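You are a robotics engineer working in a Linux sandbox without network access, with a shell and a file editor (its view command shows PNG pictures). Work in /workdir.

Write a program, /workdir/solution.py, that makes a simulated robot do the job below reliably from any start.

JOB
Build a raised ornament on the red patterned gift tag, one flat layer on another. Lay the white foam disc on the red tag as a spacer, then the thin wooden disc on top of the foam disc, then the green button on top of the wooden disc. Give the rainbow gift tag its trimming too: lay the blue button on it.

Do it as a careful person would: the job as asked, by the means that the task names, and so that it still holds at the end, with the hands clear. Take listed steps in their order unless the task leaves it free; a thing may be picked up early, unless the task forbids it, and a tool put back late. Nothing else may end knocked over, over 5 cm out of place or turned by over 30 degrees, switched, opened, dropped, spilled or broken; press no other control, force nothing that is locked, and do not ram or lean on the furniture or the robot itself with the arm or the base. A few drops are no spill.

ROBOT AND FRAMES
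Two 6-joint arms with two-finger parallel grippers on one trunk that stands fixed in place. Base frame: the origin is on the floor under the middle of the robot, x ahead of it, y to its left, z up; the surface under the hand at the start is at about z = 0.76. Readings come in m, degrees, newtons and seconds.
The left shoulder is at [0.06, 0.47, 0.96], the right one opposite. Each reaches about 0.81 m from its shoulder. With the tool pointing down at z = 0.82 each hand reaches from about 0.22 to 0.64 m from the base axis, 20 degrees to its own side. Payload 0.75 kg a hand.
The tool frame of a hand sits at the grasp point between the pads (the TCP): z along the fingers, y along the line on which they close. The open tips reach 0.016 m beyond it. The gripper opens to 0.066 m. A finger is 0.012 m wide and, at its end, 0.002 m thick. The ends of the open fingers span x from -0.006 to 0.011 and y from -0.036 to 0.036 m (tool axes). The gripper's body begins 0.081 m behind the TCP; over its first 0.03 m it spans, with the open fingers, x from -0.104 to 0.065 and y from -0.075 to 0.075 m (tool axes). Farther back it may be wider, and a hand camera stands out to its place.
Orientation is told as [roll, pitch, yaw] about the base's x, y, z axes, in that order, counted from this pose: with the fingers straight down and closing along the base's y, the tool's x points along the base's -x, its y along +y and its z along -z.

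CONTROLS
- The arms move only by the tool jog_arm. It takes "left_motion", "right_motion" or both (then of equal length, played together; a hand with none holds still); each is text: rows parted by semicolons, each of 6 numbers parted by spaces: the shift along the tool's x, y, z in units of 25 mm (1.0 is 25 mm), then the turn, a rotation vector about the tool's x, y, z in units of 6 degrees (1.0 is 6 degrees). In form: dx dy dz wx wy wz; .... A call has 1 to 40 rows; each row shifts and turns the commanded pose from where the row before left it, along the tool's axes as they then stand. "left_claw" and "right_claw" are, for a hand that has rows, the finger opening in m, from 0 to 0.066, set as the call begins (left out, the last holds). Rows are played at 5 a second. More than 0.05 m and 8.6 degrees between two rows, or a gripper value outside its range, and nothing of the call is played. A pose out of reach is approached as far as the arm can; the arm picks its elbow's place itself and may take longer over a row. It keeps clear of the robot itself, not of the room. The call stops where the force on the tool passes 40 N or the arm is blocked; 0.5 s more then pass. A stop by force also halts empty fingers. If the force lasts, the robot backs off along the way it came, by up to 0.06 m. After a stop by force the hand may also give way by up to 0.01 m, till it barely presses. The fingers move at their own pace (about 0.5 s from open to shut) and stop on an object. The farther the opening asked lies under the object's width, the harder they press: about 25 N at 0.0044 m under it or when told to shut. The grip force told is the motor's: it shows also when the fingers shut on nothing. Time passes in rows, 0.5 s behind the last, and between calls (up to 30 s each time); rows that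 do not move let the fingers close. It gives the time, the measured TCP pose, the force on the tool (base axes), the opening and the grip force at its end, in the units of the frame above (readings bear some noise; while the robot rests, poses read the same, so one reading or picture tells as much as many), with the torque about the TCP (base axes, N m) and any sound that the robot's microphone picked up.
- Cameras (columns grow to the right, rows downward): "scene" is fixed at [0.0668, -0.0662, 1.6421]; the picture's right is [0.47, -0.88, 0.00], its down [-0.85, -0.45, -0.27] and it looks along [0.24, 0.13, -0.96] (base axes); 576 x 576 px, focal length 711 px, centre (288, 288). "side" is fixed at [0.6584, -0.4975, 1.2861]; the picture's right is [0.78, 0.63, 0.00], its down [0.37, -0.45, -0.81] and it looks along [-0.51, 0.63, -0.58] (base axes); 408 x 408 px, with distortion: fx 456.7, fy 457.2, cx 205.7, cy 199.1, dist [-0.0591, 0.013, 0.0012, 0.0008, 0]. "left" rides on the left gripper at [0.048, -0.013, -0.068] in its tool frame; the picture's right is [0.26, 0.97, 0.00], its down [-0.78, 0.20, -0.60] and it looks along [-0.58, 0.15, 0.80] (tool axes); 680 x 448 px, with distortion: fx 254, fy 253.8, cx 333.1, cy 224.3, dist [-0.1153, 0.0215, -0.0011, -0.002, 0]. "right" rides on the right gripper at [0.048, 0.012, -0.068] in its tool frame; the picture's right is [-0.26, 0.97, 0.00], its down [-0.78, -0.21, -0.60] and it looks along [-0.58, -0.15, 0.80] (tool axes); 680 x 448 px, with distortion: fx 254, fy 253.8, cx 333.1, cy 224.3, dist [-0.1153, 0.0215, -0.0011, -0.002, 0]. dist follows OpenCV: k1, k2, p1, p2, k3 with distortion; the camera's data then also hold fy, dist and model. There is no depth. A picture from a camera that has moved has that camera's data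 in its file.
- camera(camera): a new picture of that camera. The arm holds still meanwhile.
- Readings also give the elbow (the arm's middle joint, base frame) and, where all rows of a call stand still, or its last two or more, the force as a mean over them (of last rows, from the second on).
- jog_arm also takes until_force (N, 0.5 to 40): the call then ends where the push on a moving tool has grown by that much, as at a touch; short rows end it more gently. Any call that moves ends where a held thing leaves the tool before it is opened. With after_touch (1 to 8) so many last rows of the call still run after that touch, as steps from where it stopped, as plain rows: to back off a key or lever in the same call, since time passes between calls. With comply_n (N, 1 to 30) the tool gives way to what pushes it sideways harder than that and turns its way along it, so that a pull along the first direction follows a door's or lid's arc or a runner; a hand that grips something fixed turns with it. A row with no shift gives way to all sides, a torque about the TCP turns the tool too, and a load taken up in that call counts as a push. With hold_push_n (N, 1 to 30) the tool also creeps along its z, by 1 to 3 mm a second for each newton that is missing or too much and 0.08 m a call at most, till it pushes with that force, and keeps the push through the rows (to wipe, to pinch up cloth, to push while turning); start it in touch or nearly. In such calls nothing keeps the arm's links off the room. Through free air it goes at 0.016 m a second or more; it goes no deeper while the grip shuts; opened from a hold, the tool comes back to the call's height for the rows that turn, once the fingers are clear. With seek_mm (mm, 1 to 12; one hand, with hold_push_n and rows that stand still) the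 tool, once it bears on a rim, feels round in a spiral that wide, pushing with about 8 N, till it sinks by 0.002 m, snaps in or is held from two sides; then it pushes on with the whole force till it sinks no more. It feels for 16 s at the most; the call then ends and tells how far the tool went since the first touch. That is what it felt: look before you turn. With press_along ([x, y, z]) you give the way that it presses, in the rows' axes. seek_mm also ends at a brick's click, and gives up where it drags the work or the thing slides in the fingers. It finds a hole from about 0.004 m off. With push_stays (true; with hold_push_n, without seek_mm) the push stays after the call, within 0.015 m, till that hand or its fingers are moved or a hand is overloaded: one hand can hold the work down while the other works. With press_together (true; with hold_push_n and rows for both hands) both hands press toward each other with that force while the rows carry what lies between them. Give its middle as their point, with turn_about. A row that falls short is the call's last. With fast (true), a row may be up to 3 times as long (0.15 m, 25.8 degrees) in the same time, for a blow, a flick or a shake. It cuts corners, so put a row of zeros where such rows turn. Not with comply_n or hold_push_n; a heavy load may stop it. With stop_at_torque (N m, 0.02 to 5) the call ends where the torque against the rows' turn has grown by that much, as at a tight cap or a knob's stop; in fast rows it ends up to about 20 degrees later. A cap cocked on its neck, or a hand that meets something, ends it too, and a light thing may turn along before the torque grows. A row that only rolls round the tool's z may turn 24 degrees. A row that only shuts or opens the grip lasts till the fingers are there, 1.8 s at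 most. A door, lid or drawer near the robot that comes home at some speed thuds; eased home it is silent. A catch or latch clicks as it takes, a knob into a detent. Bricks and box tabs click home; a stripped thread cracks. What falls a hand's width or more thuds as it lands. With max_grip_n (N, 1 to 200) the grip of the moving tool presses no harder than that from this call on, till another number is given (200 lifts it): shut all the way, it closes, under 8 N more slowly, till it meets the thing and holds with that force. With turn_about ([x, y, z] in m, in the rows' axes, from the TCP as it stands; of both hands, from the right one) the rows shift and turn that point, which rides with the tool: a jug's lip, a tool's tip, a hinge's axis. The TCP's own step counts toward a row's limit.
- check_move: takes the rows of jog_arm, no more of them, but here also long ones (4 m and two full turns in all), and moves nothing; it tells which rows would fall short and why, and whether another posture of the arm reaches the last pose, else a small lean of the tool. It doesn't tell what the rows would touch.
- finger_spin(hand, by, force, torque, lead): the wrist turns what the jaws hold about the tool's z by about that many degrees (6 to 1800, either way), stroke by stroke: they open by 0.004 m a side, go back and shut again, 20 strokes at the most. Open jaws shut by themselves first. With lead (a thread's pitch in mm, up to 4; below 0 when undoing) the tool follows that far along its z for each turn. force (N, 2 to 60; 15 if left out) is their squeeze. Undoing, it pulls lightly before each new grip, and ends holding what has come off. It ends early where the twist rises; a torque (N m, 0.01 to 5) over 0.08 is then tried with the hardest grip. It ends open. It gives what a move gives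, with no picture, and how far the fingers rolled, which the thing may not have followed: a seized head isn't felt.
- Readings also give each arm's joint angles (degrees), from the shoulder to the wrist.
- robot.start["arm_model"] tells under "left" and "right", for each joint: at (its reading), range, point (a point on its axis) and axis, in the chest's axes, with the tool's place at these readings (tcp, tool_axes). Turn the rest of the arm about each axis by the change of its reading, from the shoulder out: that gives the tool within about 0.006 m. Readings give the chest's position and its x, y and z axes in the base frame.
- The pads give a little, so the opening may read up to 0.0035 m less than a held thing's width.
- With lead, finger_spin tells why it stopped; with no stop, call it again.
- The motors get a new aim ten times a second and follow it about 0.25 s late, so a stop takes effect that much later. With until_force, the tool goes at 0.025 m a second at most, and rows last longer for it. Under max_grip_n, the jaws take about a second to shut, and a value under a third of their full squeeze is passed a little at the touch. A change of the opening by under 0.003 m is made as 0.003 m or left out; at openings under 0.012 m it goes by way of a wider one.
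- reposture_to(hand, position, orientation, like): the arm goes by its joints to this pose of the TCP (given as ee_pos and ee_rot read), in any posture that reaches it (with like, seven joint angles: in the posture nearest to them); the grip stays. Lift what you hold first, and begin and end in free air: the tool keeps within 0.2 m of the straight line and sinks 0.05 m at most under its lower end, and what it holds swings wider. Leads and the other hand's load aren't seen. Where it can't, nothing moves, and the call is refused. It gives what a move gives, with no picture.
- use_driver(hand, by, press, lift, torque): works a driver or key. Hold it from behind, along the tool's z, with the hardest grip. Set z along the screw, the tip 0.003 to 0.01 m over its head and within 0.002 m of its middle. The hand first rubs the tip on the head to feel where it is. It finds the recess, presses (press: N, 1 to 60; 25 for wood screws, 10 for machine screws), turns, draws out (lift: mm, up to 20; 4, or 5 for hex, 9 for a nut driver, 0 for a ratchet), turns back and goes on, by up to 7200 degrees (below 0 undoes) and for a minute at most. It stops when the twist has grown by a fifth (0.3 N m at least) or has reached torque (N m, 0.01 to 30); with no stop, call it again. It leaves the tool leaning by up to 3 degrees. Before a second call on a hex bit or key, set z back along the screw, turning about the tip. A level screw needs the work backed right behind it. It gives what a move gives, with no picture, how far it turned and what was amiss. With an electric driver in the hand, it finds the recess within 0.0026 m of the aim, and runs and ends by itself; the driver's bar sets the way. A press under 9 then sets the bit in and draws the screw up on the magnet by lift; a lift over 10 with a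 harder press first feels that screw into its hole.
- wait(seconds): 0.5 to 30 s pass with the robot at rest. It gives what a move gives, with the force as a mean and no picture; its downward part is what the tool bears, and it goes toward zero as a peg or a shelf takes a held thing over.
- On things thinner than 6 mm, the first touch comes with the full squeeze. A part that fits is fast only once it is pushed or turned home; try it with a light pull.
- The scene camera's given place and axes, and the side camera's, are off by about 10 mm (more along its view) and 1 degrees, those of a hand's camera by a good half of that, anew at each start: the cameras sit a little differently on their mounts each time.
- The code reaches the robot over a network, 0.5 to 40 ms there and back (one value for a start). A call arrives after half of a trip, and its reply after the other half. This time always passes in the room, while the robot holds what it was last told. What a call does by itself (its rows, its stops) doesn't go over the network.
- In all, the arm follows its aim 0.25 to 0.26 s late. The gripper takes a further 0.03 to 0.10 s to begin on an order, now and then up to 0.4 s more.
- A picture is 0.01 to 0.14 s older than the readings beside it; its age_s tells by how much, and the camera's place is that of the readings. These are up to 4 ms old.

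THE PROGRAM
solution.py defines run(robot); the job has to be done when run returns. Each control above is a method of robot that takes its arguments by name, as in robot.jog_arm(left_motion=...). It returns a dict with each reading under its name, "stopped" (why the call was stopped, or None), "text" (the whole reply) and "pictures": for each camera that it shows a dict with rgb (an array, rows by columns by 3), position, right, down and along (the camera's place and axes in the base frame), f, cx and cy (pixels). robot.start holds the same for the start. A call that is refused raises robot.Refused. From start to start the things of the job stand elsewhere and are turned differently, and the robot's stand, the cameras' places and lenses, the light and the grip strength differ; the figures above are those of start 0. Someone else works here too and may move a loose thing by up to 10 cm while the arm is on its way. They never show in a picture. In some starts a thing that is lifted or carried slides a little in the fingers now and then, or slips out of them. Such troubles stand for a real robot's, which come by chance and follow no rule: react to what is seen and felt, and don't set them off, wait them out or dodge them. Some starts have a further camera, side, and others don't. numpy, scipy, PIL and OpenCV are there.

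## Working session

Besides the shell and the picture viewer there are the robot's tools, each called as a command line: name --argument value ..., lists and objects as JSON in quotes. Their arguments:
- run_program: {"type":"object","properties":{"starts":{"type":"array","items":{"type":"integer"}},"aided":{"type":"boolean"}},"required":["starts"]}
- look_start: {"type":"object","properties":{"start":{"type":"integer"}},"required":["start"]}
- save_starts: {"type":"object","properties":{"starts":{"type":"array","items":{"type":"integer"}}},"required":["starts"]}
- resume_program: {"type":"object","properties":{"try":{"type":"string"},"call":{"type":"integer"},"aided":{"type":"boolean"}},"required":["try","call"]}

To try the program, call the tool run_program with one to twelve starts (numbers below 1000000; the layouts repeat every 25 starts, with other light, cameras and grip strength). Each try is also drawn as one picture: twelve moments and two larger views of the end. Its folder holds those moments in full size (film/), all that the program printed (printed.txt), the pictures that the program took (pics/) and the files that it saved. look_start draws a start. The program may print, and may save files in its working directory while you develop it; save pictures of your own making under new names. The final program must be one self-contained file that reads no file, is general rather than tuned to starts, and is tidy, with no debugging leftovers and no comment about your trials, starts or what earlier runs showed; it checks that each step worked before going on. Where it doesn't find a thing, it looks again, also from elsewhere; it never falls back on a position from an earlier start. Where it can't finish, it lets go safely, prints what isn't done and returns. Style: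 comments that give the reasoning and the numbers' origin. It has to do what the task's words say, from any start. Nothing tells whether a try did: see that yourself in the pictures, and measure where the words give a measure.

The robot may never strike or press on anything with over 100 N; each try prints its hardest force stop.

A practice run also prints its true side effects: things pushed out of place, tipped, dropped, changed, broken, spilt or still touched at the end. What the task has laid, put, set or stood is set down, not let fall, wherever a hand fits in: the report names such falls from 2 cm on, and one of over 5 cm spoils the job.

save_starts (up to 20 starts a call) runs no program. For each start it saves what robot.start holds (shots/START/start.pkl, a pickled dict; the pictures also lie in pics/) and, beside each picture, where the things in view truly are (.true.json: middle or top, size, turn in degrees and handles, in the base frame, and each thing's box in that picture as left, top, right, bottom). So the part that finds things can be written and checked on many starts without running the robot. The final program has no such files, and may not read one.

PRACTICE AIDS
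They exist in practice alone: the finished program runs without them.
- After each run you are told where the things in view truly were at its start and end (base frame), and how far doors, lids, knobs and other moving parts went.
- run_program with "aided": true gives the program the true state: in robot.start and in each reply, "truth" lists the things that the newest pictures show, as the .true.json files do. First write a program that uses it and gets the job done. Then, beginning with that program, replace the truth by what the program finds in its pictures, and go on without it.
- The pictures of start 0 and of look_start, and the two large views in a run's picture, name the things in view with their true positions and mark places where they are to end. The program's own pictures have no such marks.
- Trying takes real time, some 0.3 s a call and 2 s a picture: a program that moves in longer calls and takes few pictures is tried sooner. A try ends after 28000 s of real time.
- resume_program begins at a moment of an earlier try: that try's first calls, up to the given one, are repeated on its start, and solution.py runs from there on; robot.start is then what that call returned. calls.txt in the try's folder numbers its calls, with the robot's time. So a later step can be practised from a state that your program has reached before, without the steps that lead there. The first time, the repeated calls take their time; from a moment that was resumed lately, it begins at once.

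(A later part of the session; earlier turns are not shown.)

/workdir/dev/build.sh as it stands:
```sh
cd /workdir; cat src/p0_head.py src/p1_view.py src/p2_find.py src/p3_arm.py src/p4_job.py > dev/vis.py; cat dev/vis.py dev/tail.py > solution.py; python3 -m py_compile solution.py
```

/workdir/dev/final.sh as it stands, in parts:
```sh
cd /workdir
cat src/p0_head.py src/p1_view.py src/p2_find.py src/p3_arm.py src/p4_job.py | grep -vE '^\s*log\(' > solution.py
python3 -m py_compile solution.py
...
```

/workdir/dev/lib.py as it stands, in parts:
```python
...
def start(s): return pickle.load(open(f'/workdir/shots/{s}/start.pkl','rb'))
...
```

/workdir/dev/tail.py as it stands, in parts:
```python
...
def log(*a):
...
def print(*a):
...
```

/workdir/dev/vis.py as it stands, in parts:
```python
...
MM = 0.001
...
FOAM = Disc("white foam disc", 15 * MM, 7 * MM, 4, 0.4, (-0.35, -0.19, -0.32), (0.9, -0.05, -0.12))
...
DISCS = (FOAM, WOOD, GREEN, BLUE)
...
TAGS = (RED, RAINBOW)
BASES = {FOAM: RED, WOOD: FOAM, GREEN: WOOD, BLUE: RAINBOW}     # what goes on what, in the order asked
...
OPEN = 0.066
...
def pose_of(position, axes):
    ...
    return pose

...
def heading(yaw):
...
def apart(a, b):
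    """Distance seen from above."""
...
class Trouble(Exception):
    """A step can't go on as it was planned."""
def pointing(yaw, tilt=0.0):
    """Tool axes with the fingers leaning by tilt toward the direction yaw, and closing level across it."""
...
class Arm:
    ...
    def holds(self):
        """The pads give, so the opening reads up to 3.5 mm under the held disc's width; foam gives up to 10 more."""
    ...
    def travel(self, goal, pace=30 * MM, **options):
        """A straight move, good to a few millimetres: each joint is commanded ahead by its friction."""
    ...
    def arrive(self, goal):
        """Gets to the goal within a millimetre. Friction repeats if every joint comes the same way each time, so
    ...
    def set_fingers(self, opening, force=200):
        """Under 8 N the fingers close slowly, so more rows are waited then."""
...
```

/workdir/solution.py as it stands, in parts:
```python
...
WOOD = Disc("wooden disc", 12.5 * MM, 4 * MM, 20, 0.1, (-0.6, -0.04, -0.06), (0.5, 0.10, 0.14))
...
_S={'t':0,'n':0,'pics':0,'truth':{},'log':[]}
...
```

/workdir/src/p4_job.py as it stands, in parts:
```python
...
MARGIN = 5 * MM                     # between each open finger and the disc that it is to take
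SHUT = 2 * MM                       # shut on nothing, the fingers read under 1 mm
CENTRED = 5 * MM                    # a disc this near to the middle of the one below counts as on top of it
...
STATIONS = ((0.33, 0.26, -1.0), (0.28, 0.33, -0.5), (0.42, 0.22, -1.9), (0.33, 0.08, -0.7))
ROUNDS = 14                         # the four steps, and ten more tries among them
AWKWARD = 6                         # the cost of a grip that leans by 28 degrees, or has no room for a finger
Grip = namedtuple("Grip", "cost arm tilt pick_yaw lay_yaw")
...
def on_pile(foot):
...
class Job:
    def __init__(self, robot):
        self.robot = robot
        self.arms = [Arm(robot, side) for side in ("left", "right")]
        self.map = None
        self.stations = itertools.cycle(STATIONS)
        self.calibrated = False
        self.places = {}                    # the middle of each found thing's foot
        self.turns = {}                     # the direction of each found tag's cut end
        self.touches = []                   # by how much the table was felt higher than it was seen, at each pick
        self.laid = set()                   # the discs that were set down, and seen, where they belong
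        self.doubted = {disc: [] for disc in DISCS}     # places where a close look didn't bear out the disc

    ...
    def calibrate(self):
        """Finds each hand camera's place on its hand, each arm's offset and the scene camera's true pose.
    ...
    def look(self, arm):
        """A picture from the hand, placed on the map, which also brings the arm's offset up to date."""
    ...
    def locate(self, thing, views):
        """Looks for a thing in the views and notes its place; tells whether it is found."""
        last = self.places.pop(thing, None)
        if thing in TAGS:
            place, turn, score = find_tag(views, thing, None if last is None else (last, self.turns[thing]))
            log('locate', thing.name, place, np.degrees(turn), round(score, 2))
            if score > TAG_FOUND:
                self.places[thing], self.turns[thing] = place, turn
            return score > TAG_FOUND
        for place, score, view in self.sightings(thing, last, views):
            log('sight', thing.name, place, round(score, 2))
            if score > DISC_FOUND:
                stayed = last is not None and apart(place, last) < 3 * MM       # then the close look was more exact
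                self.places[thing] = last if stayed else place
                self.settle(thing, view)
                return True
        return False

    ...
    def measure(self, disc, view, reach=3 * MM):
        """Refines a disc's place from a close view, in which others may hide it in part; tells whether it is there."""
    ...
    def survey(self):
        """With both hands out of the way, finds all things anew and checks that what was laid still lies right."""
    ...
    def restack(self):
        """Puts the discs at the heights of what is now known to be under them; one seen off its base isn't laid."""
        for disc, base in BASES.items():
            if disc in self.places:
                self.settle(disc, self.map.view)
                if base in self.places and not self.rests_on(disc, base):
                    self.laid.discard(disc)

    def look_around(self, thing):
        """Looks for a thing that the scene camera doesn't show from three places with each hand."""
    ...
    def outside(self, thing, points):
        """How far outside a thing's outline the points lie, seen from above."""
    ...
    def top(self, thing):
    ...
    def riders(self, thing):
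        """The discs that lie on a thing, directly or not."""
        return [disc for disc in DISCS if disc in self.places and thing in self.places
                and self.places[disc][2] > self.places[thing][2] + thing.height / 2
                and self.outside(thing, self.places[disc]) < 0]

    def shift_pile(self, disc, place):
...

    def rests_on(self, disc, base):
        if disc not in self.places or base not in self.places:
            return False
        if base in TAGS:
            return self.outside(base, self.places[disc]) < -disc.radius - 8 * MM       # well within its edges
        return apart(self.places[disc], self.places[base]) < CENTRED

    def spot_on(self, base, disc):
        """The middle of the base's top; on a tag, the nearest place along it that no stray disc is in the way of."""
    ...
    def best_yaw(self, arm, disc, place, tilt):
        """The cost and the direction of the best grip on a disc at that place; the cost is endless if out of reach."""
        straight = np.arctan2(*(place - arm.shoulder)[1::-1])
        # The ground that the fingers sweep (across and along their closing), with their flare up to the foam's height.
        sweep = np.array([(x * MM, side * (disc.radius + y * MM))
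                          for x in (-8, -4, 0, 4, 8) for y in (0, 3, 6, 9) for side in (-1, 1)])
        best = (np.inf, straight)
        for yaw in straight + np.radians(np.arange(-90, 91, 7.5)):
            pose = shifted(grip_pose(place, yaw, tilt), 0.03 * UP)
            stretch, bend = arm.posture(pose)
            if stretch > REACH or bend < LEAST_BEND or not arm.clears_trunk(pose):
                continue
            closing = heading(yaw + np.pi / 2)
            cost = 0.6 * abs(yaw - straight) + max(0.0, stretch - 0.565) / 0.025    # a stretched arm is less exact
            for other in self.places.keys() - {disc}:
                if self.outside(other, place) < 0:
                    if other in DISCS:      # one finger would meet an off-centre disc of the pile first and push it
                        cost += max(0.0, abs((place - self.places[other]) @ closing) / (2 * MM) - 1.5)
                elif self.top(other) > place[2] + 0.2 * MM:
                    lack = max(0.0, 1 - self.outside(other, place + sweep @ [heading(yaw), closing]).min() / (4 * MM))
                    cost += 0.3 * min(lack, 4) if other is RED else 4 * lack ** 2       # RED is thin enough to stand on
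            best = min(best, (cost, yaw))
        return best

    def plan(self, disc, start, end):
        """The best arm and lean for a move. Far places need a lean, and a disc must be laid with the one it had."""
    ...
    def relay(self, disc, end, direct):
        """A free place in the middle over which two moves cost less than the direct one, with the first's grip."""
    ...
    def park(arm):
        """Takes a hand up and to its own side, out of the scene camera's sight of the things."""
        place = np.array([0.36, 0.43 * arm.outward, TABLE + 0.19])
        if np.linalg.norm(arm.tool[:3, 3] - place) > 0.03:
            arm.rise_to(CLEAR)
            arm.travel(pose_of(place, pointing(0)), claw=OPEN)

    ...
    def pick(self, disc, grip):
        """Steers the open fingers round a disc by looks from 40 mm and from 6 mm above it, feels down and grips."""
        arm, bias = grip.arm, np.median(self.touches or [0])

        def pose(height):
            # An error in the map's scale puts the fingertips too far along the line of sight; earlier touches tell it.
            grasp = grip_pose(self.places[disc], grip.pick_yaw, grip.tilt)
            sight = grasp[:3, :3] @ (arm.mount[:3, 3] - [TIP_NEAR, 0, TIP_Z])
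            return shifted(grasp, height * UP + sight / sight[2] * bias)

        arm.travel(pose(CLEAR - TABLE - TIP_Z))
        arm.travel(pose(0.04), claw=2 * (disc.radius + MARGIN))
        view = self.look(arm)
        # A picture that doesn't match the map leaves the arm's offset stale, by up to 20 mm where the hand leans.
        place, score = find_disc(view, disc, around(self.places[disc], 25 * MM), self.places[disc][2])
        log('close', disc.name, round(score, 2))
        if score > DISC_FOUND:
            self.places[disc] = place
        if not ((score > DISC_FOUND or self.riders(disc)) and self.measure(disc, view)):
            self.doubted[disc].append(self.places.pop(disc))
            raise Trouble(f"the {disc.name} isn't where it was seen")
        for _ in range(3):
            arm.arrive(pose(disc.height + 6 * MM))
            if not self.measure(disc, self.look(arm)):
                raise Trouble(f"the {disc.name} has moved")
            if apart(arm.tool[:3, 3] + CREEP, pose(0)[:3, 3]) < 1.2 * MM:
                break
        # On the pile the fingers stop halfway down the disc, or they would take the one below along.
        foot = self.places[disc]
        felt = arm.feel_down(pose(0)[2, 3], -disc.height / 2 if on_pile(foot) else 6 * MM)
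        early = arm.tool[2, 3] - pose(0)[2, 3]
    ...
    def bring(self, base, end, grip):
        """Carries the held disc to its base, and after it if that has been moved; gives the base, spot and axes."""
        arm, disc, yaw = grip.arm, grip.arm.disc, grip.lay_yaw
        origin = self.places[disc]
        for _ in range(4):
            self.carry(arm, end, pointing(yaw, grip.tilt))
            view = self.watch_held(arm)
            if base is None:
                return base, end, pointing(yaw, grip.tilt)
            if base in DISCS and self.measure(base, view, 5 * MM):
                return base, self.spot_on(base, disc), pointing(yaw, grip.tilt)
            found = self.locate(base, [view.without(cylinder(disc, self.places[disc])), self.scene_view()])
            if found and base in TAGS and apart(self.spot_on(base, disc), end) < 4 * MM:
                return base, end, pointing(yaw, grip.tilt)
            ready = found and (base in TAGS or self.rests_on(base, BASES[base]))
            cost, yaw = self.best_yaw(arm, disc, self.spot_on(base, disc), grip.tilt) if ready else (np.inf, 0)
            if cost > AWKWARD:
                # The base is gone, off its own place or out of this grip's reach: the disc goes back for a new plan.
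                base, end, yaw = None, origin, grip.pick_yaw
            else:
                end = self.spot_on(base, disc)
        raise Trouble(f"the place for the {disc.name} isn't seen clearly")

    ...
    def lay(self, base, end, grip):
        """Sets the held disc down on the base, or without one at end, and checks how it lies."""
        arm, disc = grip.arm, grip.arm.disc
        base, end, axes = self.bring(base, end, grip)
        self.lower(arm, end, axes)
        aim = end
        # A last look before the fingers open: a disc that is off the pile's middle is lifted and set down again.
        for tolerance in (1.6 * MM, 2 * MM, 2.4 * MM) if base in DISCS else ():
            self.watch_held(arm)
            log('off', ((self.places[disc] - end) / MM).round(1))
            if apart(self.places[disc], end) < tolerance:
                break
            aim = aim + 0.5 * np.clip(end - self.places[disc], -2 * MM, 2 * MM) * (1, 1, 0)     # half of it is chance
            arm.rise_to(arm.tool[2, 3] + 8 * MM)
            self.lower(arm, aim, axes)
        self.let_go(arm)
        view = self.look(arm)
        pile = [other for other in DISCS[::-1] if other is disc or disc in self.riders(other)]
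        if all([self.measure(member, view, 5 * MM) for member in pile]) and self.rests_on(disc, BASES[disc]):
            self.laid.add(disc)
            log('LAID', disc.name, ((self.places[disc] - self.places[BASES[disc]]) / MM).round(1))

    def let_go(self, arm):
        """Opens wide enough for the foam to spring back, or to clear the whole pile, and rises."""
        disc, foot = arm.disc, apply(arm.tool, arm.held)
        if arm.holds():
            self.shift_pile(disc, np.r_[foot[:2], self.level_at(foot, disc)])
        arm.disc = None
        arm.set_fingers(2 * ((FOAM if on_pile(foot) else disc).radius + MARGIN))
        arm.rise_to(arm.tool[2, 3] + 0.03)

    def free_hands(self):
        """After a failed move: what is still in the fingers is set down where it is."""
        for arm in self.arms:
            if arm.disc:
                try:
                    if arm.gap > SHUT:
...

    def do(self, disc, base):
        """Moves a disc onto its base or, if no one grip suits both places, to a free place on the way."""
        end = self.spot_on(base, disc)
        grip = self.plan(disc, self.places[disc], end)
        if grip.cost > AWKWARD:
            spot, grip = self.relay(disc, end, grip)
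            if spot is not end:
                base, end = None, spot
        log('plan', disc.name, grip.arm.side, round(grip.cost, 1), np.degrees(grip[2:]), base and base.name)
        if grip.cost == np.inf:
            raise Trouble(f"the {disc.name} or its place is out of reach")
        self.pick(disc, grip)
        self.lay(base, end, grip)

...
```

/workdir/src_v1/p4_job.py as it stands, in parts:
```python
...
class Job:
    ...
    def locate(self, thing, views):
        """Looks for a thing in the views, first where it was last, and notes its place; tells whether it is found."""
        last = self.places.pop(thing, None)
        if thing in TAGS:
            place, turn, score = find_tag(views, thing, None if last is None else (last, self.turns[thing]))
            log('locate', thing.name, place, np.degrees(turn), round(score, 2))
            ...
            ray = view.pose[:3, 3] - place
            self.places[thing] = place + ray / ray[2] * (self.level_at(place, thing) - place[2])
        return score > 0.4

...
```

```bash
cd /workdir; cp -r src src_v5; python3 - <<'P'
def sub(f,a,b):
    s=open(f).read();assert s.count(a)==1,(f,a,s.count(a));open(f,'w').write(s.replace(a,b))
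f='src/p4_job.py'
sub(f,'''ROUNDS = 14                         # the four steps, and ten more tries among them
''','''TRIES = 9                           # for each disc: it may slip several times in a row
''')
sub(f,'''        self.doubted = {disc''','''        self.tries = dict.fromkeys(DISCS, 0)
        self.doubted = {disc''')
sub(f,'''                stayed = last is not None and apart(place, last) < 3 * MM       # then the close look was more exact
                self.places[thing] = last if stayed else place
''','''                self.places[thing] = place
''')
sub(f,'''                if base in self.places and not self.rests_on(disc, base):
''','''                if base in self.places and not self.rests_on(disc, base, 2 * MM):       # the scatter from afar
''')
sub(f,'''        return [disc for disc in DISCS if disc in self.places and thing in self.places
                and self.places[disc][2] > self.places[thing][2] + thing.height / 2
                and self.outside(thing, self.places[disc]) < 0]
''','''        pile = [thing] if thing in self.places else []
        for disc in DISCS:
            if disc in self.places and any(self.places[disc][2] > self.places[below][2] + below.height / 2
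                                           and self.outside(below, self.places[disc]) < 0 for below in pile):
                pile.append(disc)
        return pile[1:]
''')
sub(f,'''    def rests_on(self, disc, base):
        if disc not in self.places or base not in self.places:
            return False
        if base in TAGS:
            return self.outside(base, self.places[disc]) < -disc.radius - 8 * MM       # well within its edges
        return apart(self.places[disc], self.places[base]) < CENTRED
''','''    def rests_on(self, disc, base, allowance=0.0):
        if base in TAGS:
            return self.outside(base, self.places[disc]) < allowance - disc.radius - 8 * MM     # well within its edges
        return apart(self.places[disc], self.places[base]) < allowance + CENTRED

    def is_done(self, disc):
        return disc in self.laid and disc in self.places and BASES[disc] in self.places
''')
sub(f,'''            ready = found and (base in TAGS or self.rests_on(base, BASES[base]))
''','''            ready = found and (base in TAGS or self.rests_on(base, BASES[base], 2 * MM))
''')
sub(f,'''        best = (np.inf, straight)
''','''        best, riders = (np.inf, straight), self.riders(disc)
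''')
sub(f,'''                if self.outside(other, place) < 0:
                    if other in DISCS:''','''                if other in riders:         # met squarely, an off-centre disc on top is pushed in, and not aside
                    cost += abs((self.places[other] - self.places[disc]) @ heading(yaw)) / (2 * MM)
                elif self.outside(other, place) < 0:
                    if other in DISCS:''')
sub(f,'''            arm.travel(pose_of(place, pointing(0)), claw=OPEN)''','''            arm.travel(pose_of(place, pointing(0)), claw=OPEN, max_grip_n=200)''')
sub(f,'''        arm, bias = grip.arm, np.median(self.touches or [0])
''','''        arm, bias = grip.arm, np.median(self.touches or [0])
        load = [disc] + self.riders(disc)
        extent = max(apart(self.places[part], self.places[disc]) + part.radius for part in load)
        thickness = max(self.top(part) for part in load) - self.places[disc][2]
''')
sub(f,"claw=2 * (disc.radius + MARGIN))\n        view","claw=min(2 * (extent + MARGIN), OPEN))\n        view")
sub(f,"arm.arrive(pose(disc.height + 6 * MM))","arm.arrive(pose(thickness + 6 * MM))")
sub(f,'''        self.let_go(arm)
        view = self.look(arm)
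        pile = [other for other in DISCS[::-1] if other is disc or disc in self.riders(other)]
        if all([self.measure(member, view, 5 * MM) for member in pile]) and self.rests_on(disc, BASES[disc]):
            self.laid.add(disc)
            log('LAID', disc.name, ((self.places[disc] - self.places[BASES[disc]]) / MM).round(1))
''','''        self.let_go(arm)
        self.inspect(arm, disc)

    def square_up(self, disc, grip):
        """Pushes a disc that lies on the pile toward its middle, by closing the fingers round the whole pile."""
        self.pick(FOAM, grip)
        for rider in self.riders(FOAM):
            self.places[rider] = np.r_[self.places[FOAM][:2], self.places[rider][2]]
        self.let_go(grip.arm)
        self.inspect(grip.arm, disc)

    def inspect(self, arm, disc):
        """A close look at a disc that was let go and at its pile, from the top down, to tell which are laid right."""
        view = self.look(arm)
        pile = [other for other in DISCS[::-1]
                if other is disc or other in self.riders(disc) or disc in self.riders(other)]
        if all([self.measure(member, view, 6 * MM) for member in pile]):
            self.laid.add(disc)
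        self.laid -= {member for member in pile if not self.rests_on(member, BASES[member])}
        log('LAID' if disc in self.laid else 'NOT LAID', disc.name, [((self.places[m] - self.places[BASES[m]]) / MM).round(1) for m in pile])
''')
sub(f,'''        arm.set_fingers(2 * ((FOAM if on_pile(foot) else disc).radius + MARGIN))
''','''        if arm.gap > SHUT:                  # shut fingers may rest on a disc that they missed, and would drag it
            arm.set_fingers(2 * ((FOAM if on_pile(foot) else disc).radius + MARGIN))
''')
s=open(f).read()
i=s.index("    def do(self, disc, base):")
s=s[:i]+'''    def move(self, disc, base):
        """Moves a disc onto its base or, if no one grip suits both places, to a free place on the way."""
        end = self.spot_on(base, disc)
        grip = self.plan(disc, self.places[disc], end)
        if grip.cost > AWKWARD:
            spot, grip = self.relay(disc, end, grip)
            if spot is not end:
                base, end = None, spot
        log('plan', disc.name, grip.arm.side, round(grip.cost, 1), np.degrees(grip[2:]), base and base.name)
        if grip.cost == np.inf:
            raise Trouble(f"the {disc.name} or its place is out of reach")
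        self.pick(disc, grip)
        self.lay(base, end, grip)

    def do(self, disc, base):
        """One try at a step."""
        self.tries[disc] += 1
        for thing in (disc, base):
            if thing not in self.places:
                self.look_around(thing)
        if self.is_done(disc):
            return
        # A disc on the pile is hard to take, as its height can't be felt there; that is left to each third try.
        if base in DISCS and disc in self.riders(base) and self.tries[disc] % 3:
            grip = self.plan(FOAM, self.places[FOAM], self.places[FOAM])
            log('plan', 'square', disc.name, grip.arm.side, round(grip.cost, 1), np.degrees(grip[2:]))
            self.square_up(disc, grip)
        else:
            self.move(disc, base)

    def next_step(self):
        """The first disc that isn't done, has tries left and whose base is ready, with that base; or None."""
        ready = set(TAGS)
        for disc, base in BASES.items():
            if base in ready and self.is_done(disc):
                ready.add(disc)
            elif base in ready and self.tries[disc] < TRIES:
                return disc, base
        return None


def run(robot):
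    """Each round looks at the whole table and then does the first step that is not done, or no longer holds."""
    job = Job(robot)
    for left in range(len(DISCS) * TRIES, -1, -1):
        try:
            job.free_hands()
            if not job.calibrated:
                job.calibrate()
            job.survey()
            step = job.next_step()
            if step is None or not left:
                break
            job.do(*step)
        except (Trouble, robot.Refused) as trouble:
            print(f"A move failed: {trouble}.")
    for disc, base in BASES.items():
        if not job.is_done(disc):
            print(f"Not done: the {disc.name} isn't seen to be laid on the {base.name}.")
'''
open(f,'w').write(s)
P
grep -n "rests_on" src/p4_job.py
```

```text
206:                if base in self.places and not self.rests_on(disc, base, 2 * MM):       # the scatter from afar
255:    def rests_on(self, disc, base, allowance=0.0):
427:            ready = found and (base in TAGS or self.rests_on(base, BASES[base], 2 * MM))
483:        self.laid -= {member for member in pile if not self.rests_on(member, BASES[member])}
```

```bash
cd /workdir; python3 - <<'P'
def sub(f,a,b):
    s=open(f).read();assert s.count(a)==1,(f,a,s.count(a));open(f,'w').write(s.replace(a,b))
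f='src/p4_job.py'
sub(f,'''    def rests_on(self, disc, base, allowance=0.0):
''','''    def rests_on(self, disc, base, allowance=0.0):
        if disc not in self.places or base not in self.places:
            return False
''')
sub(f,'''        if grip.cost == np.inf:
            raise Trouble(f"the {disc.name} or its place is out of reach")
        self.pick(disc, grip)
        self.lay(base''','''        self.pick(disc, grip)
        self.lay(base''')
sub(f,'''        arm, bias = grip.arm, np.median(self.touches or [0])
''','''        if grip.cost == np.inf:
            raise Trouble(f"the {disc.name} or its place is out of reach")
        arm, bias = grip.arm, np.median(self.touches or [0])
''')
sub(f,"and self.tries[disc] % 3:","and next(self.squaring):")
sub(f,'''        self.calibrated = False
''','''        self.squaring = itertools.cycle((True, True, False))
        self.calibrated = False
''')
P
cat > dev/faults3.py <<'P'


# ======== dev faults (aided only)
_done=set()
def _once(*k):
    if k in _done: return False
    _done.add(k); log('FAULT',*[getattr(x,'name',x) for x in k]); return True
_bring=Job.bring
def _b(s,base,end,grip):
    b,e,a=_bring(s,base,end,grip)
    d=grip.arm.disc
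    if base in DISCS and _once('offcentre',d):
        r=_S['rng'];e=e+heading(r.uniform(0,6.28))*(r.uniform(8,13) if d is WOOD else r.uniform(7,11))*MM
    return b,e,a
Job.bring=_b
_run2=run
def run(robot):
    _S['rng']=np.random.default_rng(int(robot.start['pictures']['scene']['rgb'].sum()))
    _run2(robot)
P
sh dev/build.sh; cat dev/faults3.py >> solution.py; python3 -m py_compile solution.py
```

```text
(no output)
```

run_program --starts '[23,4,13,22,16,8]' --aided true

```text
start 23: the program ran to its end; ended at 722 s after 432 calls; force stops 0; side effects: none; picture: runs/030_start23/film.png
truly, at the start (base frame, m): spare dauber foam middle [0.501, -0.118, 0.763], turned 6.0 degrees; red gift tag middle [0.369, -0.123, 0.76], turned -73.0 degrees; wooden disc middle [0.417, -0.033, 0.762], turned -138.0 degrees; green button middle [0.482, -0.214, 0.761], turned -97.0 degrees; blue button middle [0.396, 0.116, 0.761], turned -81.0 degrees; rainbow gift tag middle [0.45, 0.235, 0.761], turned -30.0 degrees; gem picker pen middle [0.611, -0.26, 0.765], turned 83.0 degrees; tweezer leg middle [0.621, -0.313, 0.764], turned to -0.0 degrees (shut 0.0, open 5.0); steel tweezers middle [0.612, -0.318, 0.764], turned 177.0 degrees
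truly, at the end (base frame, m): spare dauber foam middle [0.364, -0.113, 0.764], turned 23.0 degrees; red gift tag middle [0.372, -0.115, 0.76], turned -73.0 degrees; wooden disc middle [0.362, -0.112, 0.772], turned -5.0 degrees; green button middle [0.371, -0.111, 0.769], turned -66.0 degrees; blue button middle [0.449, 0.232, 0.764], turned -66.0 degrees; rainbow gift tag middle [0.448, 0.231, 0.761], turned -30.0 degrees; green blank tag middle [0.605, 0.462, 0.76], turned -96.0 degrees; blue blank tag middle [0.61, 0.538, 0.76], turned -85.0 degrees; steel tweezers middle [0.612, -0.318, 0.764], turned 177.0 degrees; tweezer leg middle [0.621, -0.313, 0.764], turned to -0.0 degrees (shut 0.0, open 5.0); gem picker pen middle [0.611, -0.26, 0.765], turned 83.0 degrees; gold gem box lid middle [0.723, -0.375, 0.776], turned to -0.0 degrees (shut 0.0, open 150.0); gold gem box middle [0.725, -0.375, 0.768], turned -104.0 degrees; embossing folder lid middle [0.639, -0.704, 0.798], turned to -0.0 degrees (shut 0.0, open 115.0); pink ink pad lid middle [0.735, 0.51, 0.774], turned -86.0 degrees; press bed middle [0.64, -0.705, 0.791], slid to 0.0 (shut 0.0, open 0.21)
truly, parts that move: tweezer leg turns from 0 (shut) to 5 (open) degrees: -0 at the start, -0 to -0 on the way, -0 at the end; gold gem box lid turns from 0 (shut) to 150 (open) degrees: -0 at the start, -0 to -0 on the way, -0 at the end; embossing folder lid turns from 0 (shut) to 115 (open) degrees: -0 at the start, -0 to -0 on the way, -0 at the end; press bed slides from 0 (shut) to 210 (open) mm: 0 at the start, 0 to 0 on the way, 0 at the end
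344.7 A move failed: the green button isn't where it was seen.
405.6 A move failed: the green button has moved.
  439 #275 p61 STOPPED stopped in row 12 (right hand): the held thing left the tool; the commanded pose is now the measured one
439.3 A move failed: stopped in row 12 (right hand): the held thing left the tool; the commanded pose is now the measured one.
538.6 A move failed: the green button isn't found.
559.8 A move failed: the green button isn't in the fingers.
606.2 A move failed: the green button isn't found.
633.0 A move failed: the green button isn't where it was seen.
678.1 A move failed: the green button isn't found.
721.8 Not done: the green button isn't seen to be laid on the wooden disc.
cpu 113 s

start 4: the program ran to its end; ended at 369 s after 250 calls; force stops 0; side effects: none; picture: runs/030_start4/film.png
truly, at the start (base frame, m): spare dauber foam middle [0.489, -0.035, 0.763], turned -12.0 degrees; red gift tag middle [0.392, -0.167, 0.76], turned 122.0 degrees; wooden disc middle [0.398, -0.088, 0.762], turned -96.0 degrees; green button middle [0.511, -0.166, 0.761], turned -34.0 degrees; blue button middle [0.422, 0.072, 0.761], turned -61.0 degrees; rainbow gift tag middle [0.344, 0.072, 0.761], turned 37.0 degrees; gem picker pen middle [0.611, -0.36, 0.765], turned 83.0 degrees; tweezer leg middle [0.621, -0.413, 0.764], turned to -0.0 degrees (shut 0.0, open 5.0); steel tweezers middle [0.612, -0.418, 0.764], turned 177.0 degrees; green blank tag middle [0.605, 0.362, 0.76], turned -96.0 degrees; glue cap middle [0.715, -0.34, 0.77], turned -90.0 degrees; craft mat middle [0.715, -0.1, 0.761], turned -90.0 degrees
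truly, at the end (base frame, m): spare dauber foam middle [0.386, -0.172, 0.764], turned -3.0 degrees; red gift tag middle [0.391, -0.17, 0.76], turned 122.0 degrees; wooden disc middle [0.387, -0.173, 0.769], turned -103.0 degrees; green button middle [0.388, -0.173, 0.773], turned 20.0 degrees; blue button middle [0.344, 0.072, 0.764], turned -69.0 degrees; rainbow gift tag middle [0.344, 0.072, 0.761], turned 37.0 degrees; blue blank tag middle [0.61, 0.438, 0.76], turned -85.0 degrees; green blank tag middle [0.605, 0.362, 0.76], turned -96.0 degrees; steel tweezers middle [0.612, -0.418, 0.764], turned 177.0 degrees; gem picker pen middle [0.611, -0.36, 0.765], turned 83.0 degrees; tweezer leg middle [0.621, -0.413, 0.764], turned to -0.0 degrees (shut 0.0, open 5.0); gold gem box lid middle [0.723, -0.475, 0.776], turned to -0.0 degrees (shut 0.0, open 150.0); glue cap middle [0.715, -0.34, 0.77], turned -90.0 degrees; gold gem box middle [0.725, -0.475, 0.768], turned -104.0 degrees
truly, parts that move: tweezer leg turns from 0 (shut) to 5 (open) degrees: -0 at the start, -0 to -0 on the way, -0 at the end; gold gem box lid turns from 0 (shut) to 150 (open) degrees: -0 at the start, -0 to -0 on the way, -0 at the end
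cpu 53 s

start 13: the program ran to its end; ended at 490 s after 309 calls; force stops 0; side effects: none; picture: runs/030_start13/film.png
truly, at the start (base frame, m): spare dauber foam middle [0.511, -0.174, 0.763], turned -177.0 degrees; red gift tag middle [0.418, -0.031, 0.76], turned -57.0 degrees; wooden disc middle [0.455, 0.077, 0.762], turned -84.0 degrees; green button middle [0.551, -0.209, 0.761], turned 179.0 degrees; blue button middle [0.424, 0.067, 0.761], turned 91.0 degrees; rainbow gift tag middle [0.485, 0.171, 0.761], turned 60.0 degrees; green blank tag middle [0.655, 0.412, 0.76], turned -96.0 degrees; gem picker pen middle [0.661, -0.31, 0.765], turned 83.0 degrees
truly, at the end (base frame, m): spare dauber foam middle [0.427, -0.03, 0.764], turned -152.0 degrees; red gift tag middle [0.417, -0.032, 0.76], turned -57.0 degrees; wooden disc middle [0.427, -0.03, 0.769], turned 173.0 degrees; green button middle [0.423, -0.033, 0.773], turned -143.0 degrees; blue button middle [0.485, 0.172, 0.764], turned 102.0 degrees; rainbow gift tag middle [0.485, 0.171, 0.761], turned 60.0 degrees; green blank tag middle [0.655, 0.412, 0.76], turned -96.0 degrees; blue blank tag middle [0.66, 0.488, 0.76], turned -85.0 degrees; steel tweezers middle [0.662, -0.368, 0.764], turned 177.0 degrees; tweezer leg middle [0.671, -0.363, 0.764], turned to -0.0 degrees (shut 0.0, open 5.0); gem picker pen middle [0.661, -0.31, 0.765], turned 83.0 degrees; embossing heat tool middle [0.659, 0.687, 0.787], turned -82.0 degrees; gold gem box lid middle [0.773, -0.425, 0.776], turned to -0.0 degrees (shut 0.0, open 150.0)
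truly, parts that move: tweezer leg turns from 0 (shut) to 5 (open) degrees: -0 at the start, -0 to -0 on the way, -0 at the end; gold gem box lid turns from 0 (shut) to 150 (open) degrees: -0 at the start, -0 to -0 on the way, -0 at the end
  406 #260 p49 STOPPED stopped in row 3 (right hand): the held thing left the tool; the commanded pose is now the measured one
405.9 A move failed: stopped in row 3 (right hand): the held thing left the tool; the commanded pose is now the measured one.
cpu 65 s

start 22: the program ran to its end; ended at 437 s after 285 calls; force stops 0; side effects: none; picture: runs/030_start22/film.png
truly, at the start (base frame, m): spare dauber foam middle [0.447, -0.126, 0.763], turned -134.0 degrees; red gift tag middle [0.416, -0.043, 0.76], turned -103.0 degrees; wooden disc middle [0.503, 0.049, 0.762], turned -79.0 degrees; green button middle [0.5, -0.073, 0.761], turned -103.0 degrees; blue button middle [0.497, 0.195, 0.761], turned 171.0 degrees; rainbow gift tag middle [0.312, 0.126, 0.761], turned 75.0 degrees; craft mat middle [0.715, 0.0, 0.761], turned -90.0 degrees; green blank tag middle [0.605, 0.462, 0.76], turned -96.0 degrees; white blank tag middle [0.755, 0.268, 0.76], turned -87.0 degrees; clear mounting tape middle [0.776, 0.199, 0.765], turned -90.0 degrees; vellum backing middle [0.77, 0.11, 0.762], turned -90.0 degrees
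truly, at the end (base frame, m): spare dauber foam middle [0.415, -0.043, 0.764], turned -129.0 degrees; red gift tag middle [0.415, -0.04, 0.76], turned -103.0 degrees; wooden disc middle [0.415, -0.042, 0.769], turned -107.0 degrees; green button middle [0.415, -0.042, 0.773], turned -94.0 degrees; blue button middle [0.313, 0.126, 0.764], turned 148.0 degrees; rainbow gift tag middle [0.313, 0.126, 0.761], turned 75.0 degrees; steel tweezers middle [0.612, -0.318, 0.764], turned 177.0 degrees; tweezer leg middle [0.621, -0.313, 0.764], turned to -0.0 degrees (shut 0.0, open 5.0); gem picker pen middle [0.611, -0.26, 0.765], turned 83.0 degrees; gold gem box lid middle [0.723, -0.375, 0.776], turned to -0.0 degrees (shut 0.0, open 150.0); gold gem box middle [0.725, -0.375, 0.768], turned -104.0 degrees; embossing folder lid middle [0.639, -0.704, 0.798], turned to -0.0 degrees (shut 0.0, open 115.0); press bed middle [0.64, -0.705, 0.791], slid to 0.0 (shut 0.0, open 0.21); glue cap middle [0.715, -0.24, 0.77], turned -90.0 degrees
truly, parts that move: tweezer leg turns from 0 (shut) to 5 (open) degrees: -0 at the start, -0 to -0 on the way, -0 at the end; gold gem box lid turns from 0 (shut) to 150 (open) degrees: -0 at the start, -0 to -0 on the way, -0 at the end; embossing folder lid turns from 0 (shut) to 115 (open) degrees: -0 at the start, -0 to -0 on the way, -0 at the end; press bed slides from 0 (shut) to 210 (open) mm: 0 at the start, 0 to 0 on the way, 0 at the end
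259.1 A move failed: the green button isn't in the fingers.
cpu 58 s

start 16: the program ran to its end; ended at 407 s after 265 calls; force stops 0; side effects: none; picture: runs/030_start16/film.png
truly, at the start (base frame, m): spare dauber foam middle [0.393, -0.097, 0.763], turned 109.0 degrees; red gift tag middle [0.25, 0.02, 0.76], turned -88.0 degrees; wooden disc middle [0.46, 0.055, 0.762], turned 48.0 degrees; green button middle [0.331, -0.094, 0.761], turned -41.0 degrees; blue button middle [0.423, 0.209, 0.761], turned 165.0 degrees; rainbow gift tag middle [0.358, 0.123, 0.761], turned -10.0 degrees; gem picker pen middle [0.562, -0.259, 0.765], turned 83.0 degrees; tweezer leg middle [0.571, -0.313, 0.764], turned to -0.0 degrees (shut 0.0, open 5.0); steel tweezers middle [0.562, -0.317, 0.764], turned 177.0 degrees; glue cap middle [0.665, -0.24, 0.77], turned -90.0 degrees; craft mat middle [0.665, 0.0, 0.761], turned -90.0 degrees; gold glitter word middle [0.72, -0.15, 0.763], turned -90.0 degrees; craft glue bottle middle [0.724, -0.03, 0.774], turned -90.0 degrees; green blank tag middle [0.555, 0.462, 0.76], turned -96.0 degrees; gold gem box lid middle [0.673, -0.375, 0.776], turned to -0.0 degrees (shut 0.0, open 150.0); gold gem box middle [0.675, -0.375, 0.768], turned -104.0 degrees
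truly, at the end (base frame, m): spare dauber foam middle [0.253, 0.015, 0.764], turned 153.0 degrees; red gift tag middle [0.25, 0.02, 0.76], turned -88.0 degrees; wooden disc middle [0.252, 0.017, 0.769], turned 32.0 degrees; green button middle [0.252, 0.017, 0.773], turned -8.0 degrees; blue button middle [0.356, 0.127, 0.764], turned 151.0 degrees; rainbow gift tag middle [0.358, 0.123, 0.761], turned -10.0 degrees; steel tweezers middle [0.562, -0.317, 0.764], turned 177.0 degrees; tweezer leg middle [0.571, -0.313, 0.764], turned to -0.0 degrees (shut 0.0, open 5.0); gem picker pen middle [0.562, -0.259, 0.765], turned 83.0 degrees; gold gem box lid middle [0.673, -0.375, 0.776], turned to -0.0 degrees (shut 0.0, open 150.0); gold gem box middle [0.675, -0.375, 0.768], turned -104.0 degrees; embossing folder lid middle [0.589, -0.704, 0.798], turned to -0.0 degrees (shut 0.0, open 115.0); press bed middle [0.59, -0.705, 0.791], slid to 0.0 (shut 0.0, open 0.21); cream blank tag middle [0.7, 0.342, 0.76], turned -94.0 degrees; glue cap middle [0.665, -0.24, 0.77], turned -90.0 degrees; white blank tag middle [0.705, 0.268, 0.76], turned -87.0 degrees
truly, parts that move: tweezer leg turns from 0 (shut) to 5 (open) degrees: -0 at the start, -0 to -0 on the way, -0 at the end; gold gem box lid turns from 0 (shut) to 150 (open) degrees: -0 at the start, -0 to -0 on the way, -0 at the end; heat tool switch slides from 0 (shut) to 10 (open) mm: -0 at the start, -0 to -0 on the way, -0 at the end; embossing folder lid turns from 0 (shut) to 115 (open) degrees: -0 at the start, -0 to -0 on the way, -0 at the end; press bed slides from 0 (shut) to 210 (open) mm: 0 at the start, 0 to 0 on the way, 0 at the end; silver gem box lid turns from 0 (shut) to 150 (open) degrees: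 -0 at the start, -0 to -0 on the way, -0 at the end; hole punch lever turns from 0 (shut) to 21 (open) degrees: -0 at the start, -0 to -0 on the way, -0 at the end
cpu 55 s

start 8: the program ran to its end; ended at 396 s after 249 calls; force stops 0; side effects: none; picture: runs/030_start8/film.png
truly, at the start (base frame, m): spare dauber foam middle [0.449, -0.046, 0.763], turned 162.0 degrees; red gift tag middle [0.341, -0.019, 0.76], turned -90.0 degrees; wooden disc middle [0.455, -0.002, 0.762], turned -164.0 degrees; green button middle [0.467, -0.132, 0.761], turned 104.0 degrees; blue button middle [0.451, 0.172, 0.761], turned 104.0 degrees; rainbow gift tag middle [0.314, 0.12, 0.761], turned -179.0 degrees; gem picker pen middle [0.611, -0.31, 0.765], turned 83.0 degrees; tweezer leg middle [0.621, -0.363, 0.764], turned to -0.0 degrees (shut 0.0, open 5.0); steel tweezers middle [0.612, -0.368, 0.764], turned 177.0 degrees; craft mat middle [0.715, -0.05, 0.761], turned -90.0 degrees; glue cap middle [0.715, -0.29, 0.77], turned -90.0 degrees; craft glue bottle middle [0.774, -0.08, 0.774], turned -90.0 degrees; gold glitter word middle [0.77, -0.2, 0.763], turned -90.0 degrees
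truly, at the end (base frame, m): spare dauber foam middle [0.346, -0.017, 0.764], turned 172.0 degrees; red gift tag middle [0.341, -0.019, 0.76], turned -90.0 degrees; wooden disc middle [0.347, -0.017, 0.769], turned -155.0 degrees; green button middle [0.346, -0.019, 0.773], turned 123.0 degrees; blue button middle [0.317, 0.121, 0.764], turned 85.0 degrees; rainbow gift tag middle [0.314, 0.12, 0.761], turned -179.0 degrees; steel tweezers middle [0.612, -0.368, 0.764], turned 177.0 degrees; tweezer leg middle [0.621, -0.363, 0.764], turned to -0.0 degrees (shut 0.0, open 5.0); gem picker pen middle [0.611, -0.31, 0.765], turned 83.0 degrees; gold gem box lid middle [0.723, -0.425, 0.776], turned to -0.0 degrees (shut 0.0, open 150.0); gold gem box middle [0.725, -0.425, 0.768], turned -104.0 degrees; glue cap middle [0.715, -0.29, 0.77], turned -90.0 degrees
truly, parts that move: tweezer leg turns from 0 (shut) to 5 (open) degrees: -0 at the start, -0 to -0 on the way, -0 at the end; gold gem box lid turns from 0 (shut) to 150 (open) degrees: -0 at the start, -0 to -0 on the way, -0 at the end
cpu 55 s
```

```bash
cd /workdir; for s in 23 13 22 4; do echo "== $s"; grep -hE "plan|LAID|TRUE (foam|wood|green)|PRINT|grip|FAULT" runs/030_start$s/log.txt | awk '$1>150' | sed -E 's/ #[0-9]+//; s/array//g; s/ +/ /g' | cut -c1-110 | awk '/plan blue/{exit} {print}' | head -64; done
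```

```text
== 23
 155 p20 plan wooden disc right 0.2 [ 0. 31.6604 48.1775] white foam disc
 174 p22 grip 0.0237 [ 0.5 -0. -1.7 0.1 -0.9 -0.5] [ 4.6 0. 15.7]
 181 p23 TRUE foam (0.368, -0.122, 0.764) 0 9.0
 181 p23 TRUE wood (0.37, -0.123, 0.787) 18 -118.0
 188 p24 TRUE wood (0.367, -0.125, 0.774) 18 -119.0
 194 p25 TRUE wood (0.369, -0.122, 0.775) 18 -118.0
 197 p26 TRUE wood (0.369, -0.121, 0.769) 0 -118.0
 197 p26 LAID wooden disc [([0.8, 0.4, 7. ]), ([0.7, 0.2, 0.4])]
 204 p27 plan green button right 0.0 [ 0. 31.1185 48.1398] wooden disc
 221 p29 grip 0.0146 [ 0.8 -2.3 0.2 0.1 0. 0. ] [ 3.6 0. 17. ]
 230 p30 TRUE green (0.369, -0.123, 0.786) 1 -81.0
 230 p30 FAULT offcentre green button
 236 p31 TRUE green (0.369, -0.131, 0.775) 1 -81.0
 240 p32 TRUE green (0.369, -0.132, 0.773) 0 -81.0
 240 p32 NOT LAID green button [([ -0.2, -11. , 4. ]), ([0.7, 0. , 7. ]), ([ 0.2, -1.4, 0.4])]
 246 p33 plan green button right 11.6 [ 0. 84.7386 48.2575] wooden disc
 265 p35 grip 0.0147 [-1.1 -1. -0.8 -0.3 0.4 -0. ] [ 2.9 -0. 15.9]
 272 p36 TRUE foam (0.363, -0.12, 0.764) 0 6.0
 272 p36 TRUE wood (0.398, -0.03, 0.762) 0 -127.0
 272 p36 TRUE green (0.37, -0.123, 0.787) 0 -137.0
 276 p38 TRUE green (0.368, -0.132, 0.782) 0 -119.0
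 284 p39 TRUE green (0.368, -0.132, 0.769) 0 -120.0
 284 p39 NOT LAID green button [([ -30.1, -103.3, 7.4]), ([-5.3, -0.4, 0.4])]
 291 p40 plan wooden disc right 0.5 [ 0. 52.3705 101.5072] white foam disc
 310 p42 grip 0.0238 [-2.5 1.1 -1.2 0.1 -0.7 -0.1] [ 3.5 -0. 15.8]
 317 p43 TRUE wood (0.363, -0.119, 0.788) 0 -78.0
 326 p44 TRUE wood (0.364, -0.121, 0.772) 1 -77.0
 326 p44 TRUE green (0.368, -0.133, 0.768) 0 -120.0
 330 p45 TRUE wood (0.363, -0.121, 0.771) 9 -77.0
 330 p45 TRUE green (0.367, -0.133, 0.769) 0 -120.0
 330 p45 LAID wooden disc [([1. , 0.1, 7. ]), ([-5.8, -0.7, 0.4])]
 337 p46 plan green button left 5.3 [ 24. -31.2689 -62.7984] wooden disc
 345 p47 PRINT A move failed: the green button isn't where it was seen.
 391 p56 plan green button right 7.1 [ 0. 106.6525 48.8822] wooden disc
 406 p58 TRUE foam (0.362, -0.117, 0.764) 0 23.0
 406 p58 TRUE wood (0.339, -0.098, 0.762) 0 -17.0
 406 p58 TRUE green (0.37, -0.114, 0.769) 0 -66.0
 406 p58 PRINT A move failed: the green button has moved.
 414 p59 plan wooden disc right 1.1 [ 0. 120.2649 19.3129] white foam disc
 432 p61 grip 0.0238 [ 0.1 0.2 -0.8 0.1 0.1 -0.1] [ 4.3 0. 15.9]
 439 p61 PRINT A move failed: stopped in row 12 (right hand): the held thing left the tool; the commanded pose
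 447 p62 TRUE wood (0.342, -0.103, 0.766) 18 -57.0
 447 p62 TRUE green (0.37, -0.113, 0.769) 0 -66.0
 447 p62 plan wooden disc right 1.0 [ 0. -22.7385 34.1269] white foam disc
 470 p65 grip 0.0238 [ 0.2 0.5 -0.7 0. 0.2 -0.1] [ 4.2 -0. 15.7]
 481 p66 TRUE foam (0.364, -0.113, 0.764) 0 23.0
 481 p66 TRUE wood (0.364, -0.117, 0.792) 18 -4.0
 481 p66 TRUE green (0.371, -0.111, 0.769) 0 -66.0
 488 p67 TRUE wood (0.364, -0.113, 0.776) 17 -5.0
 491 p68 TRUE wood (0.362, -0.112, 0.772) 11 -5.0
 491 p68 TRUE green (0.371, -0.111, 0.769) 1 -66.0
 491 p68 LAID wooden disc [([-2. , 1.4, 7. ]), ([-5.8, 2. , 0.4])]
 539 p77 PRINT A move failed: the green button isn't found.
 539 p78 plan green button left 5.0 [ 24. -31.0032 -55.0955] wooden disc
 560 p81 grip 0.0 [ 1.6 -0.2 0.2 -0.3 -0.5 0.1] [ 9.2 -0. 16.2]
 560 p81 PRINT A move failed: the green button isn't in the fingers.
 606 p90 PRINT A move failed: the green button isn't found.
 627 p95 plan green button left 5.2 [ 24. -31.9315 -47.5955] wooden disc
 633 p96 PRINT A move failed: the green button isn't where it was seen.
 678 p105 PRINT A move failed: the green button isn't found.
== 13
 154 p19 TRUE wood (0.411, -0.023, 0.773) 0 -101.0
 159 p20 TRUE wood (0.404, -0.014, 0.766) 20 -105.0
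 159 p20 NOT LAID wooden disc [([-7.6, 8.1, 7. ]), ([0.3, 0.5, 0.4])]
 168 p21 plan wooden disc right 1.3 [ 4. 135.6646 50.5904] white foam disc
 189 p23 grip 0.0238 [-0.1 -0.8 -0.4 0. -0.4 -0.2] [ 4.1 -0. 16.5]
 199 p24 TRUE foam (0.42, -0.033, 0.764) 0 -153.0
 199 p24 TRUE wood (0.421, -0.036, 0.783) 20 170.0
 205 p25 TRUE wood (0.419, -0.034, 0.774) 20 170.0
 210 p26 TRUE wood (0.419, -0.035, 0.769) 0 172.0
 210 p26 LAID wooden disc [([-0.4, -2.8, 7. ]), ([ 1.6, -0.7, 0.4])]
 219 p27 plan green button right 0.1 [ 0. 28.1679 50.7208] wooden disc
 238 p29 grip 0.0147 [0.2 2.3 0.2 0.2 0.1 0.1] [ 5.5 -0. 16.6]
 251 p30 TRUE green (0.419, -0.037, 0.786) 1 -158.0
 251 p30 FAULT offcentre green button
 258 p31 TRUE green (0.409, -0.037, 0.776) 1 -158.0
 262 p32 TRUE green (0.408, -0.037, 0.773) 0 -158.0
 262 p32 NOT LAID green button [([-11.8, -2.8, 4. ]), ([ 0.2, -2.3, 7. ]), ([ 0.7, -1.3, 0.4])]
 270 p33 plan square green button right 4.6 [ 0. 110.6333 110.6333]
 290 p35 grip 0.0246 [ 2.7 1.1 3.6 0.3 -0.1 0.2] [ 4.4 0. 19.9]
 294 p36 TRUE foam (0.423, -0.032, 0.764) 0 -153.0
 294 p36 TRUE wood (0.423, -0.033, 0.769) 0 173.0
 294 p36 TRUE green (0.419, -0.033, 0.773) 0 -157.0
 294 p36 LAID green button [([-4.5, -0.3, 4. ]), ([ 0.7, -1.3, 7. ]), ([ 3.7, -0.7, 0.4])]
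== 22
 152 p19 TRUE foam (0.414, -0.045, 0.764) 0 -122.0
 152 p19 TRUE wood (0.416, -0.034, 0.769) 0 -91.0
 152 p19 NOT LAID wooden disc [([ 1.7, 10. , 7. ]), ([-1.2, -0.5, 0.4])]
 163 p20 plan square wooden disc right 1.6 [ 0. -9.6769 -9.6769]
 187 p22 grip 0.0245 [ 2.3 -2.6 -1.6 0.2 -0.4 0.5] [ 6.7 0. 16.2]
 189 p23 TRUE foam (0.414, -0.046, 0.764) 0 -122.0
 189 p23 TRUE wood (0.414, -0.046, 0.769) 0 -90.0
 189 p23 LAID wooden disc [([-0.5, 0. , 7. ]), ([-1.8, -2.7, 0.4])]
 197 p24 plan green button right 1.0 [ 8. 42.1956 50.328 ] wooden disc
 216 p26 grip 0.0144 [ 2.3 -1.1 0.1 0. 0.2 0.1] [ 6.4 0. 16.9]
 223 p27 TRUE green (0.416, -0.047, 0.786) 1 -94.0
 223 p27 FAULT offcentre green button
 230 p28 TRUE green (0.406, -0.054, 0.774) 0 -94.0
 233 p29 TRUE green (0.406, -0.054, 0.773) 0 -93.0
 233 p29 NOT LAID green button [([-8. , -8.1, 4. ]), ([0. , 0.3, 7. ]), ([-0.8, -3.2, 0.4])]
 240 p30 plan green button right 12.6 [ 0. 42.9922 50.2581] wooden disc
 259 p33 grip 0.0 [ 0.8 -0.5 1.9 -0.1 0.3 0. ] [ 4.4 0. 18.4]
 259 p33 PRINT A move failed: the green button isn't in the fingers.
 269 p34 TRUE foam (0.416, -0.043, 0.764) 0 -123.0
 269 p34 TRUE wood (0.421, -0.039, 0.769) 0 -102.0
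 269 p34 TRUE green (0.399, -0.061, 0.762) 0 -100.0
 269 p34 plan green button right 0.2 [ 0. 43.0784 50.1264] wooden disc
 292 p37 grip 0.0146 [ 1.7 -1.8 -2.2 -0.1 -0.2 -0.1] [ 4.2 0. 15.5]
 299 p38 TRUE foam (0.415, -0.041, 0.764) 0 -123.0
 299 p38 TRUE wood (0.42, -0.038, 0.769) 0 -103.0
 299 p38 TRUE green (0.42, -0.043, 0.788) 1 -91.0
 311 p39 TRUE green (0.421, -0.037, 0.774) 1 -91.0
 322 p40 TRUE green (0.419, -0.04, 0.774) 1 -91.0
 334 p41 TRUE green (0.419, -0.039, 0.773) 2 -92.0
 338 p42 TRUE green (0.42, -0.038, 0.773) 0 -92.0
 338 p42 LAID green button [([-0.7, -0.5, 4. ]), ([5.5, 3.3, 7. ]), ([ 1.2, -0.2, 0.4])]
 347 p43 plan square wooden disc right 2.3 [ 0. 118.1162 118.1162]
 373 p45 grip 0.0245 [ 0. -0.8 1.4 -0.3 0.3 0.4] [ 3.5 -0. 17.7]
 377 p46 TRUE foam (0.415, -0.043, 0.764) 0 -129.0
 377 p46 TRUE wood (0.415, -0.042, 0.769) 0 -107.0
 377 p46 TRUE green (0.415, -0.042, 0.773) 0 -94.0
 377 p46 LAID wooden disc [([0.5, 0.5, 4. ]), ([-0.5, 0.5, 7. ]), ([-0.2, -3.7, 0.4])]
== 4
 155 p19 TRUE wood (0.396, -0.163, 0.769) 0 -102.0
 158 p20 TRUE foam (0.39, -0.169, 0.764) 0 -11.0
 158 p20 NOT LAID wooden disc [([6.2, 6.6, 7. ]), ([-1.8, -1.6, 0.4])]
 164 p21 plan square wooden disc right 2.3 [ 0. -40.5294 -40.5294]
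 193 p24 grip 0.0246 [-2.3 -1.8 1.1 -0.8 0.7 0.6] [ 4.1 0. 16.3]
 196 p25 TRUE foam (0.386, -0.17, 0.764) 0 -3.0
 196 p25 TRUE wood (0.388, -0.171, 0.769) 0 -103.0
 196 p25 LAID wooden disc [([ 1.5, -0.8, 7. ]), ([-4.3, -2.1, 0.4])]
 202 p26 plan green button right 0.0 [ 0. 33.838 41.9101] wooden disc
 218 p28 grip 0.0144 [ 2.1 -2.6 1.2 -0.4 0.4 -0.7] [ 5.2 0. 16. ]
 227 p29 TRUE green (0.389, -0.174, 0.787) 1 -28.0
 227 p29 FAULT offcentre green button
 234 p30 TRUE green (0.377, -0.171, 0.775) 1 -28.0
 246 p31 TRUE green (0.377, -0.17, 0.775) 2 -28.0
 250 p32 TRUE green (0.362, -0.171, 0.762) 0 -25.0
 250 p32 NOT LAID green button [([-11.3, 1.2, 4. ]), ([ 1.5, -1.3, 7. ]), ([-4.8, -2.3, 0.4])]
 256 p33 plan green button right 0.9 [ 0. -0.7568 41.8057] wooden disc
 277 p36 grip 0.0147 [ 0. 0.7 -0.8 0. 0. -0.1] [ 4.7 -0. 14.7]
 287 p37 TRUE foam (0.386, -0.172, 0.764) 0 -3.0
 287 p37 TRUE wood (0.388, -0.172, 0.769) 0 -103.0
 287 p37 TRUE green (0.387, -0.172, 0.785) 1 20.0
 295 p38 TRUE foam (0.386, -0.172, 0.763) 0 -3.0
 295 p38 TRUE wood (0.388, -0.173, 0.769) 0 -103.0
 295 p38 TRUE green (0.387, -0.174, 0.772) 0 20.0
 306 p39 TRUE foam (0.386, -0.172, 0.764) 0 -3.0
 306 p39 TRUE wood (0.387, -0.173, 0.769) 0 -103.0
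 306 p39 TRUE green (0.387, -0.173, 0.774) 1 20.0
 309 p40 TRUE green (0.388, -0.173, 0.773) 0 20.0
 309 p40 LAID green button [([0.7, 0.6, 4. ]), ([ 1. , -1.3, 7. ]), ([-5. , -2.3, 0.4])]
```

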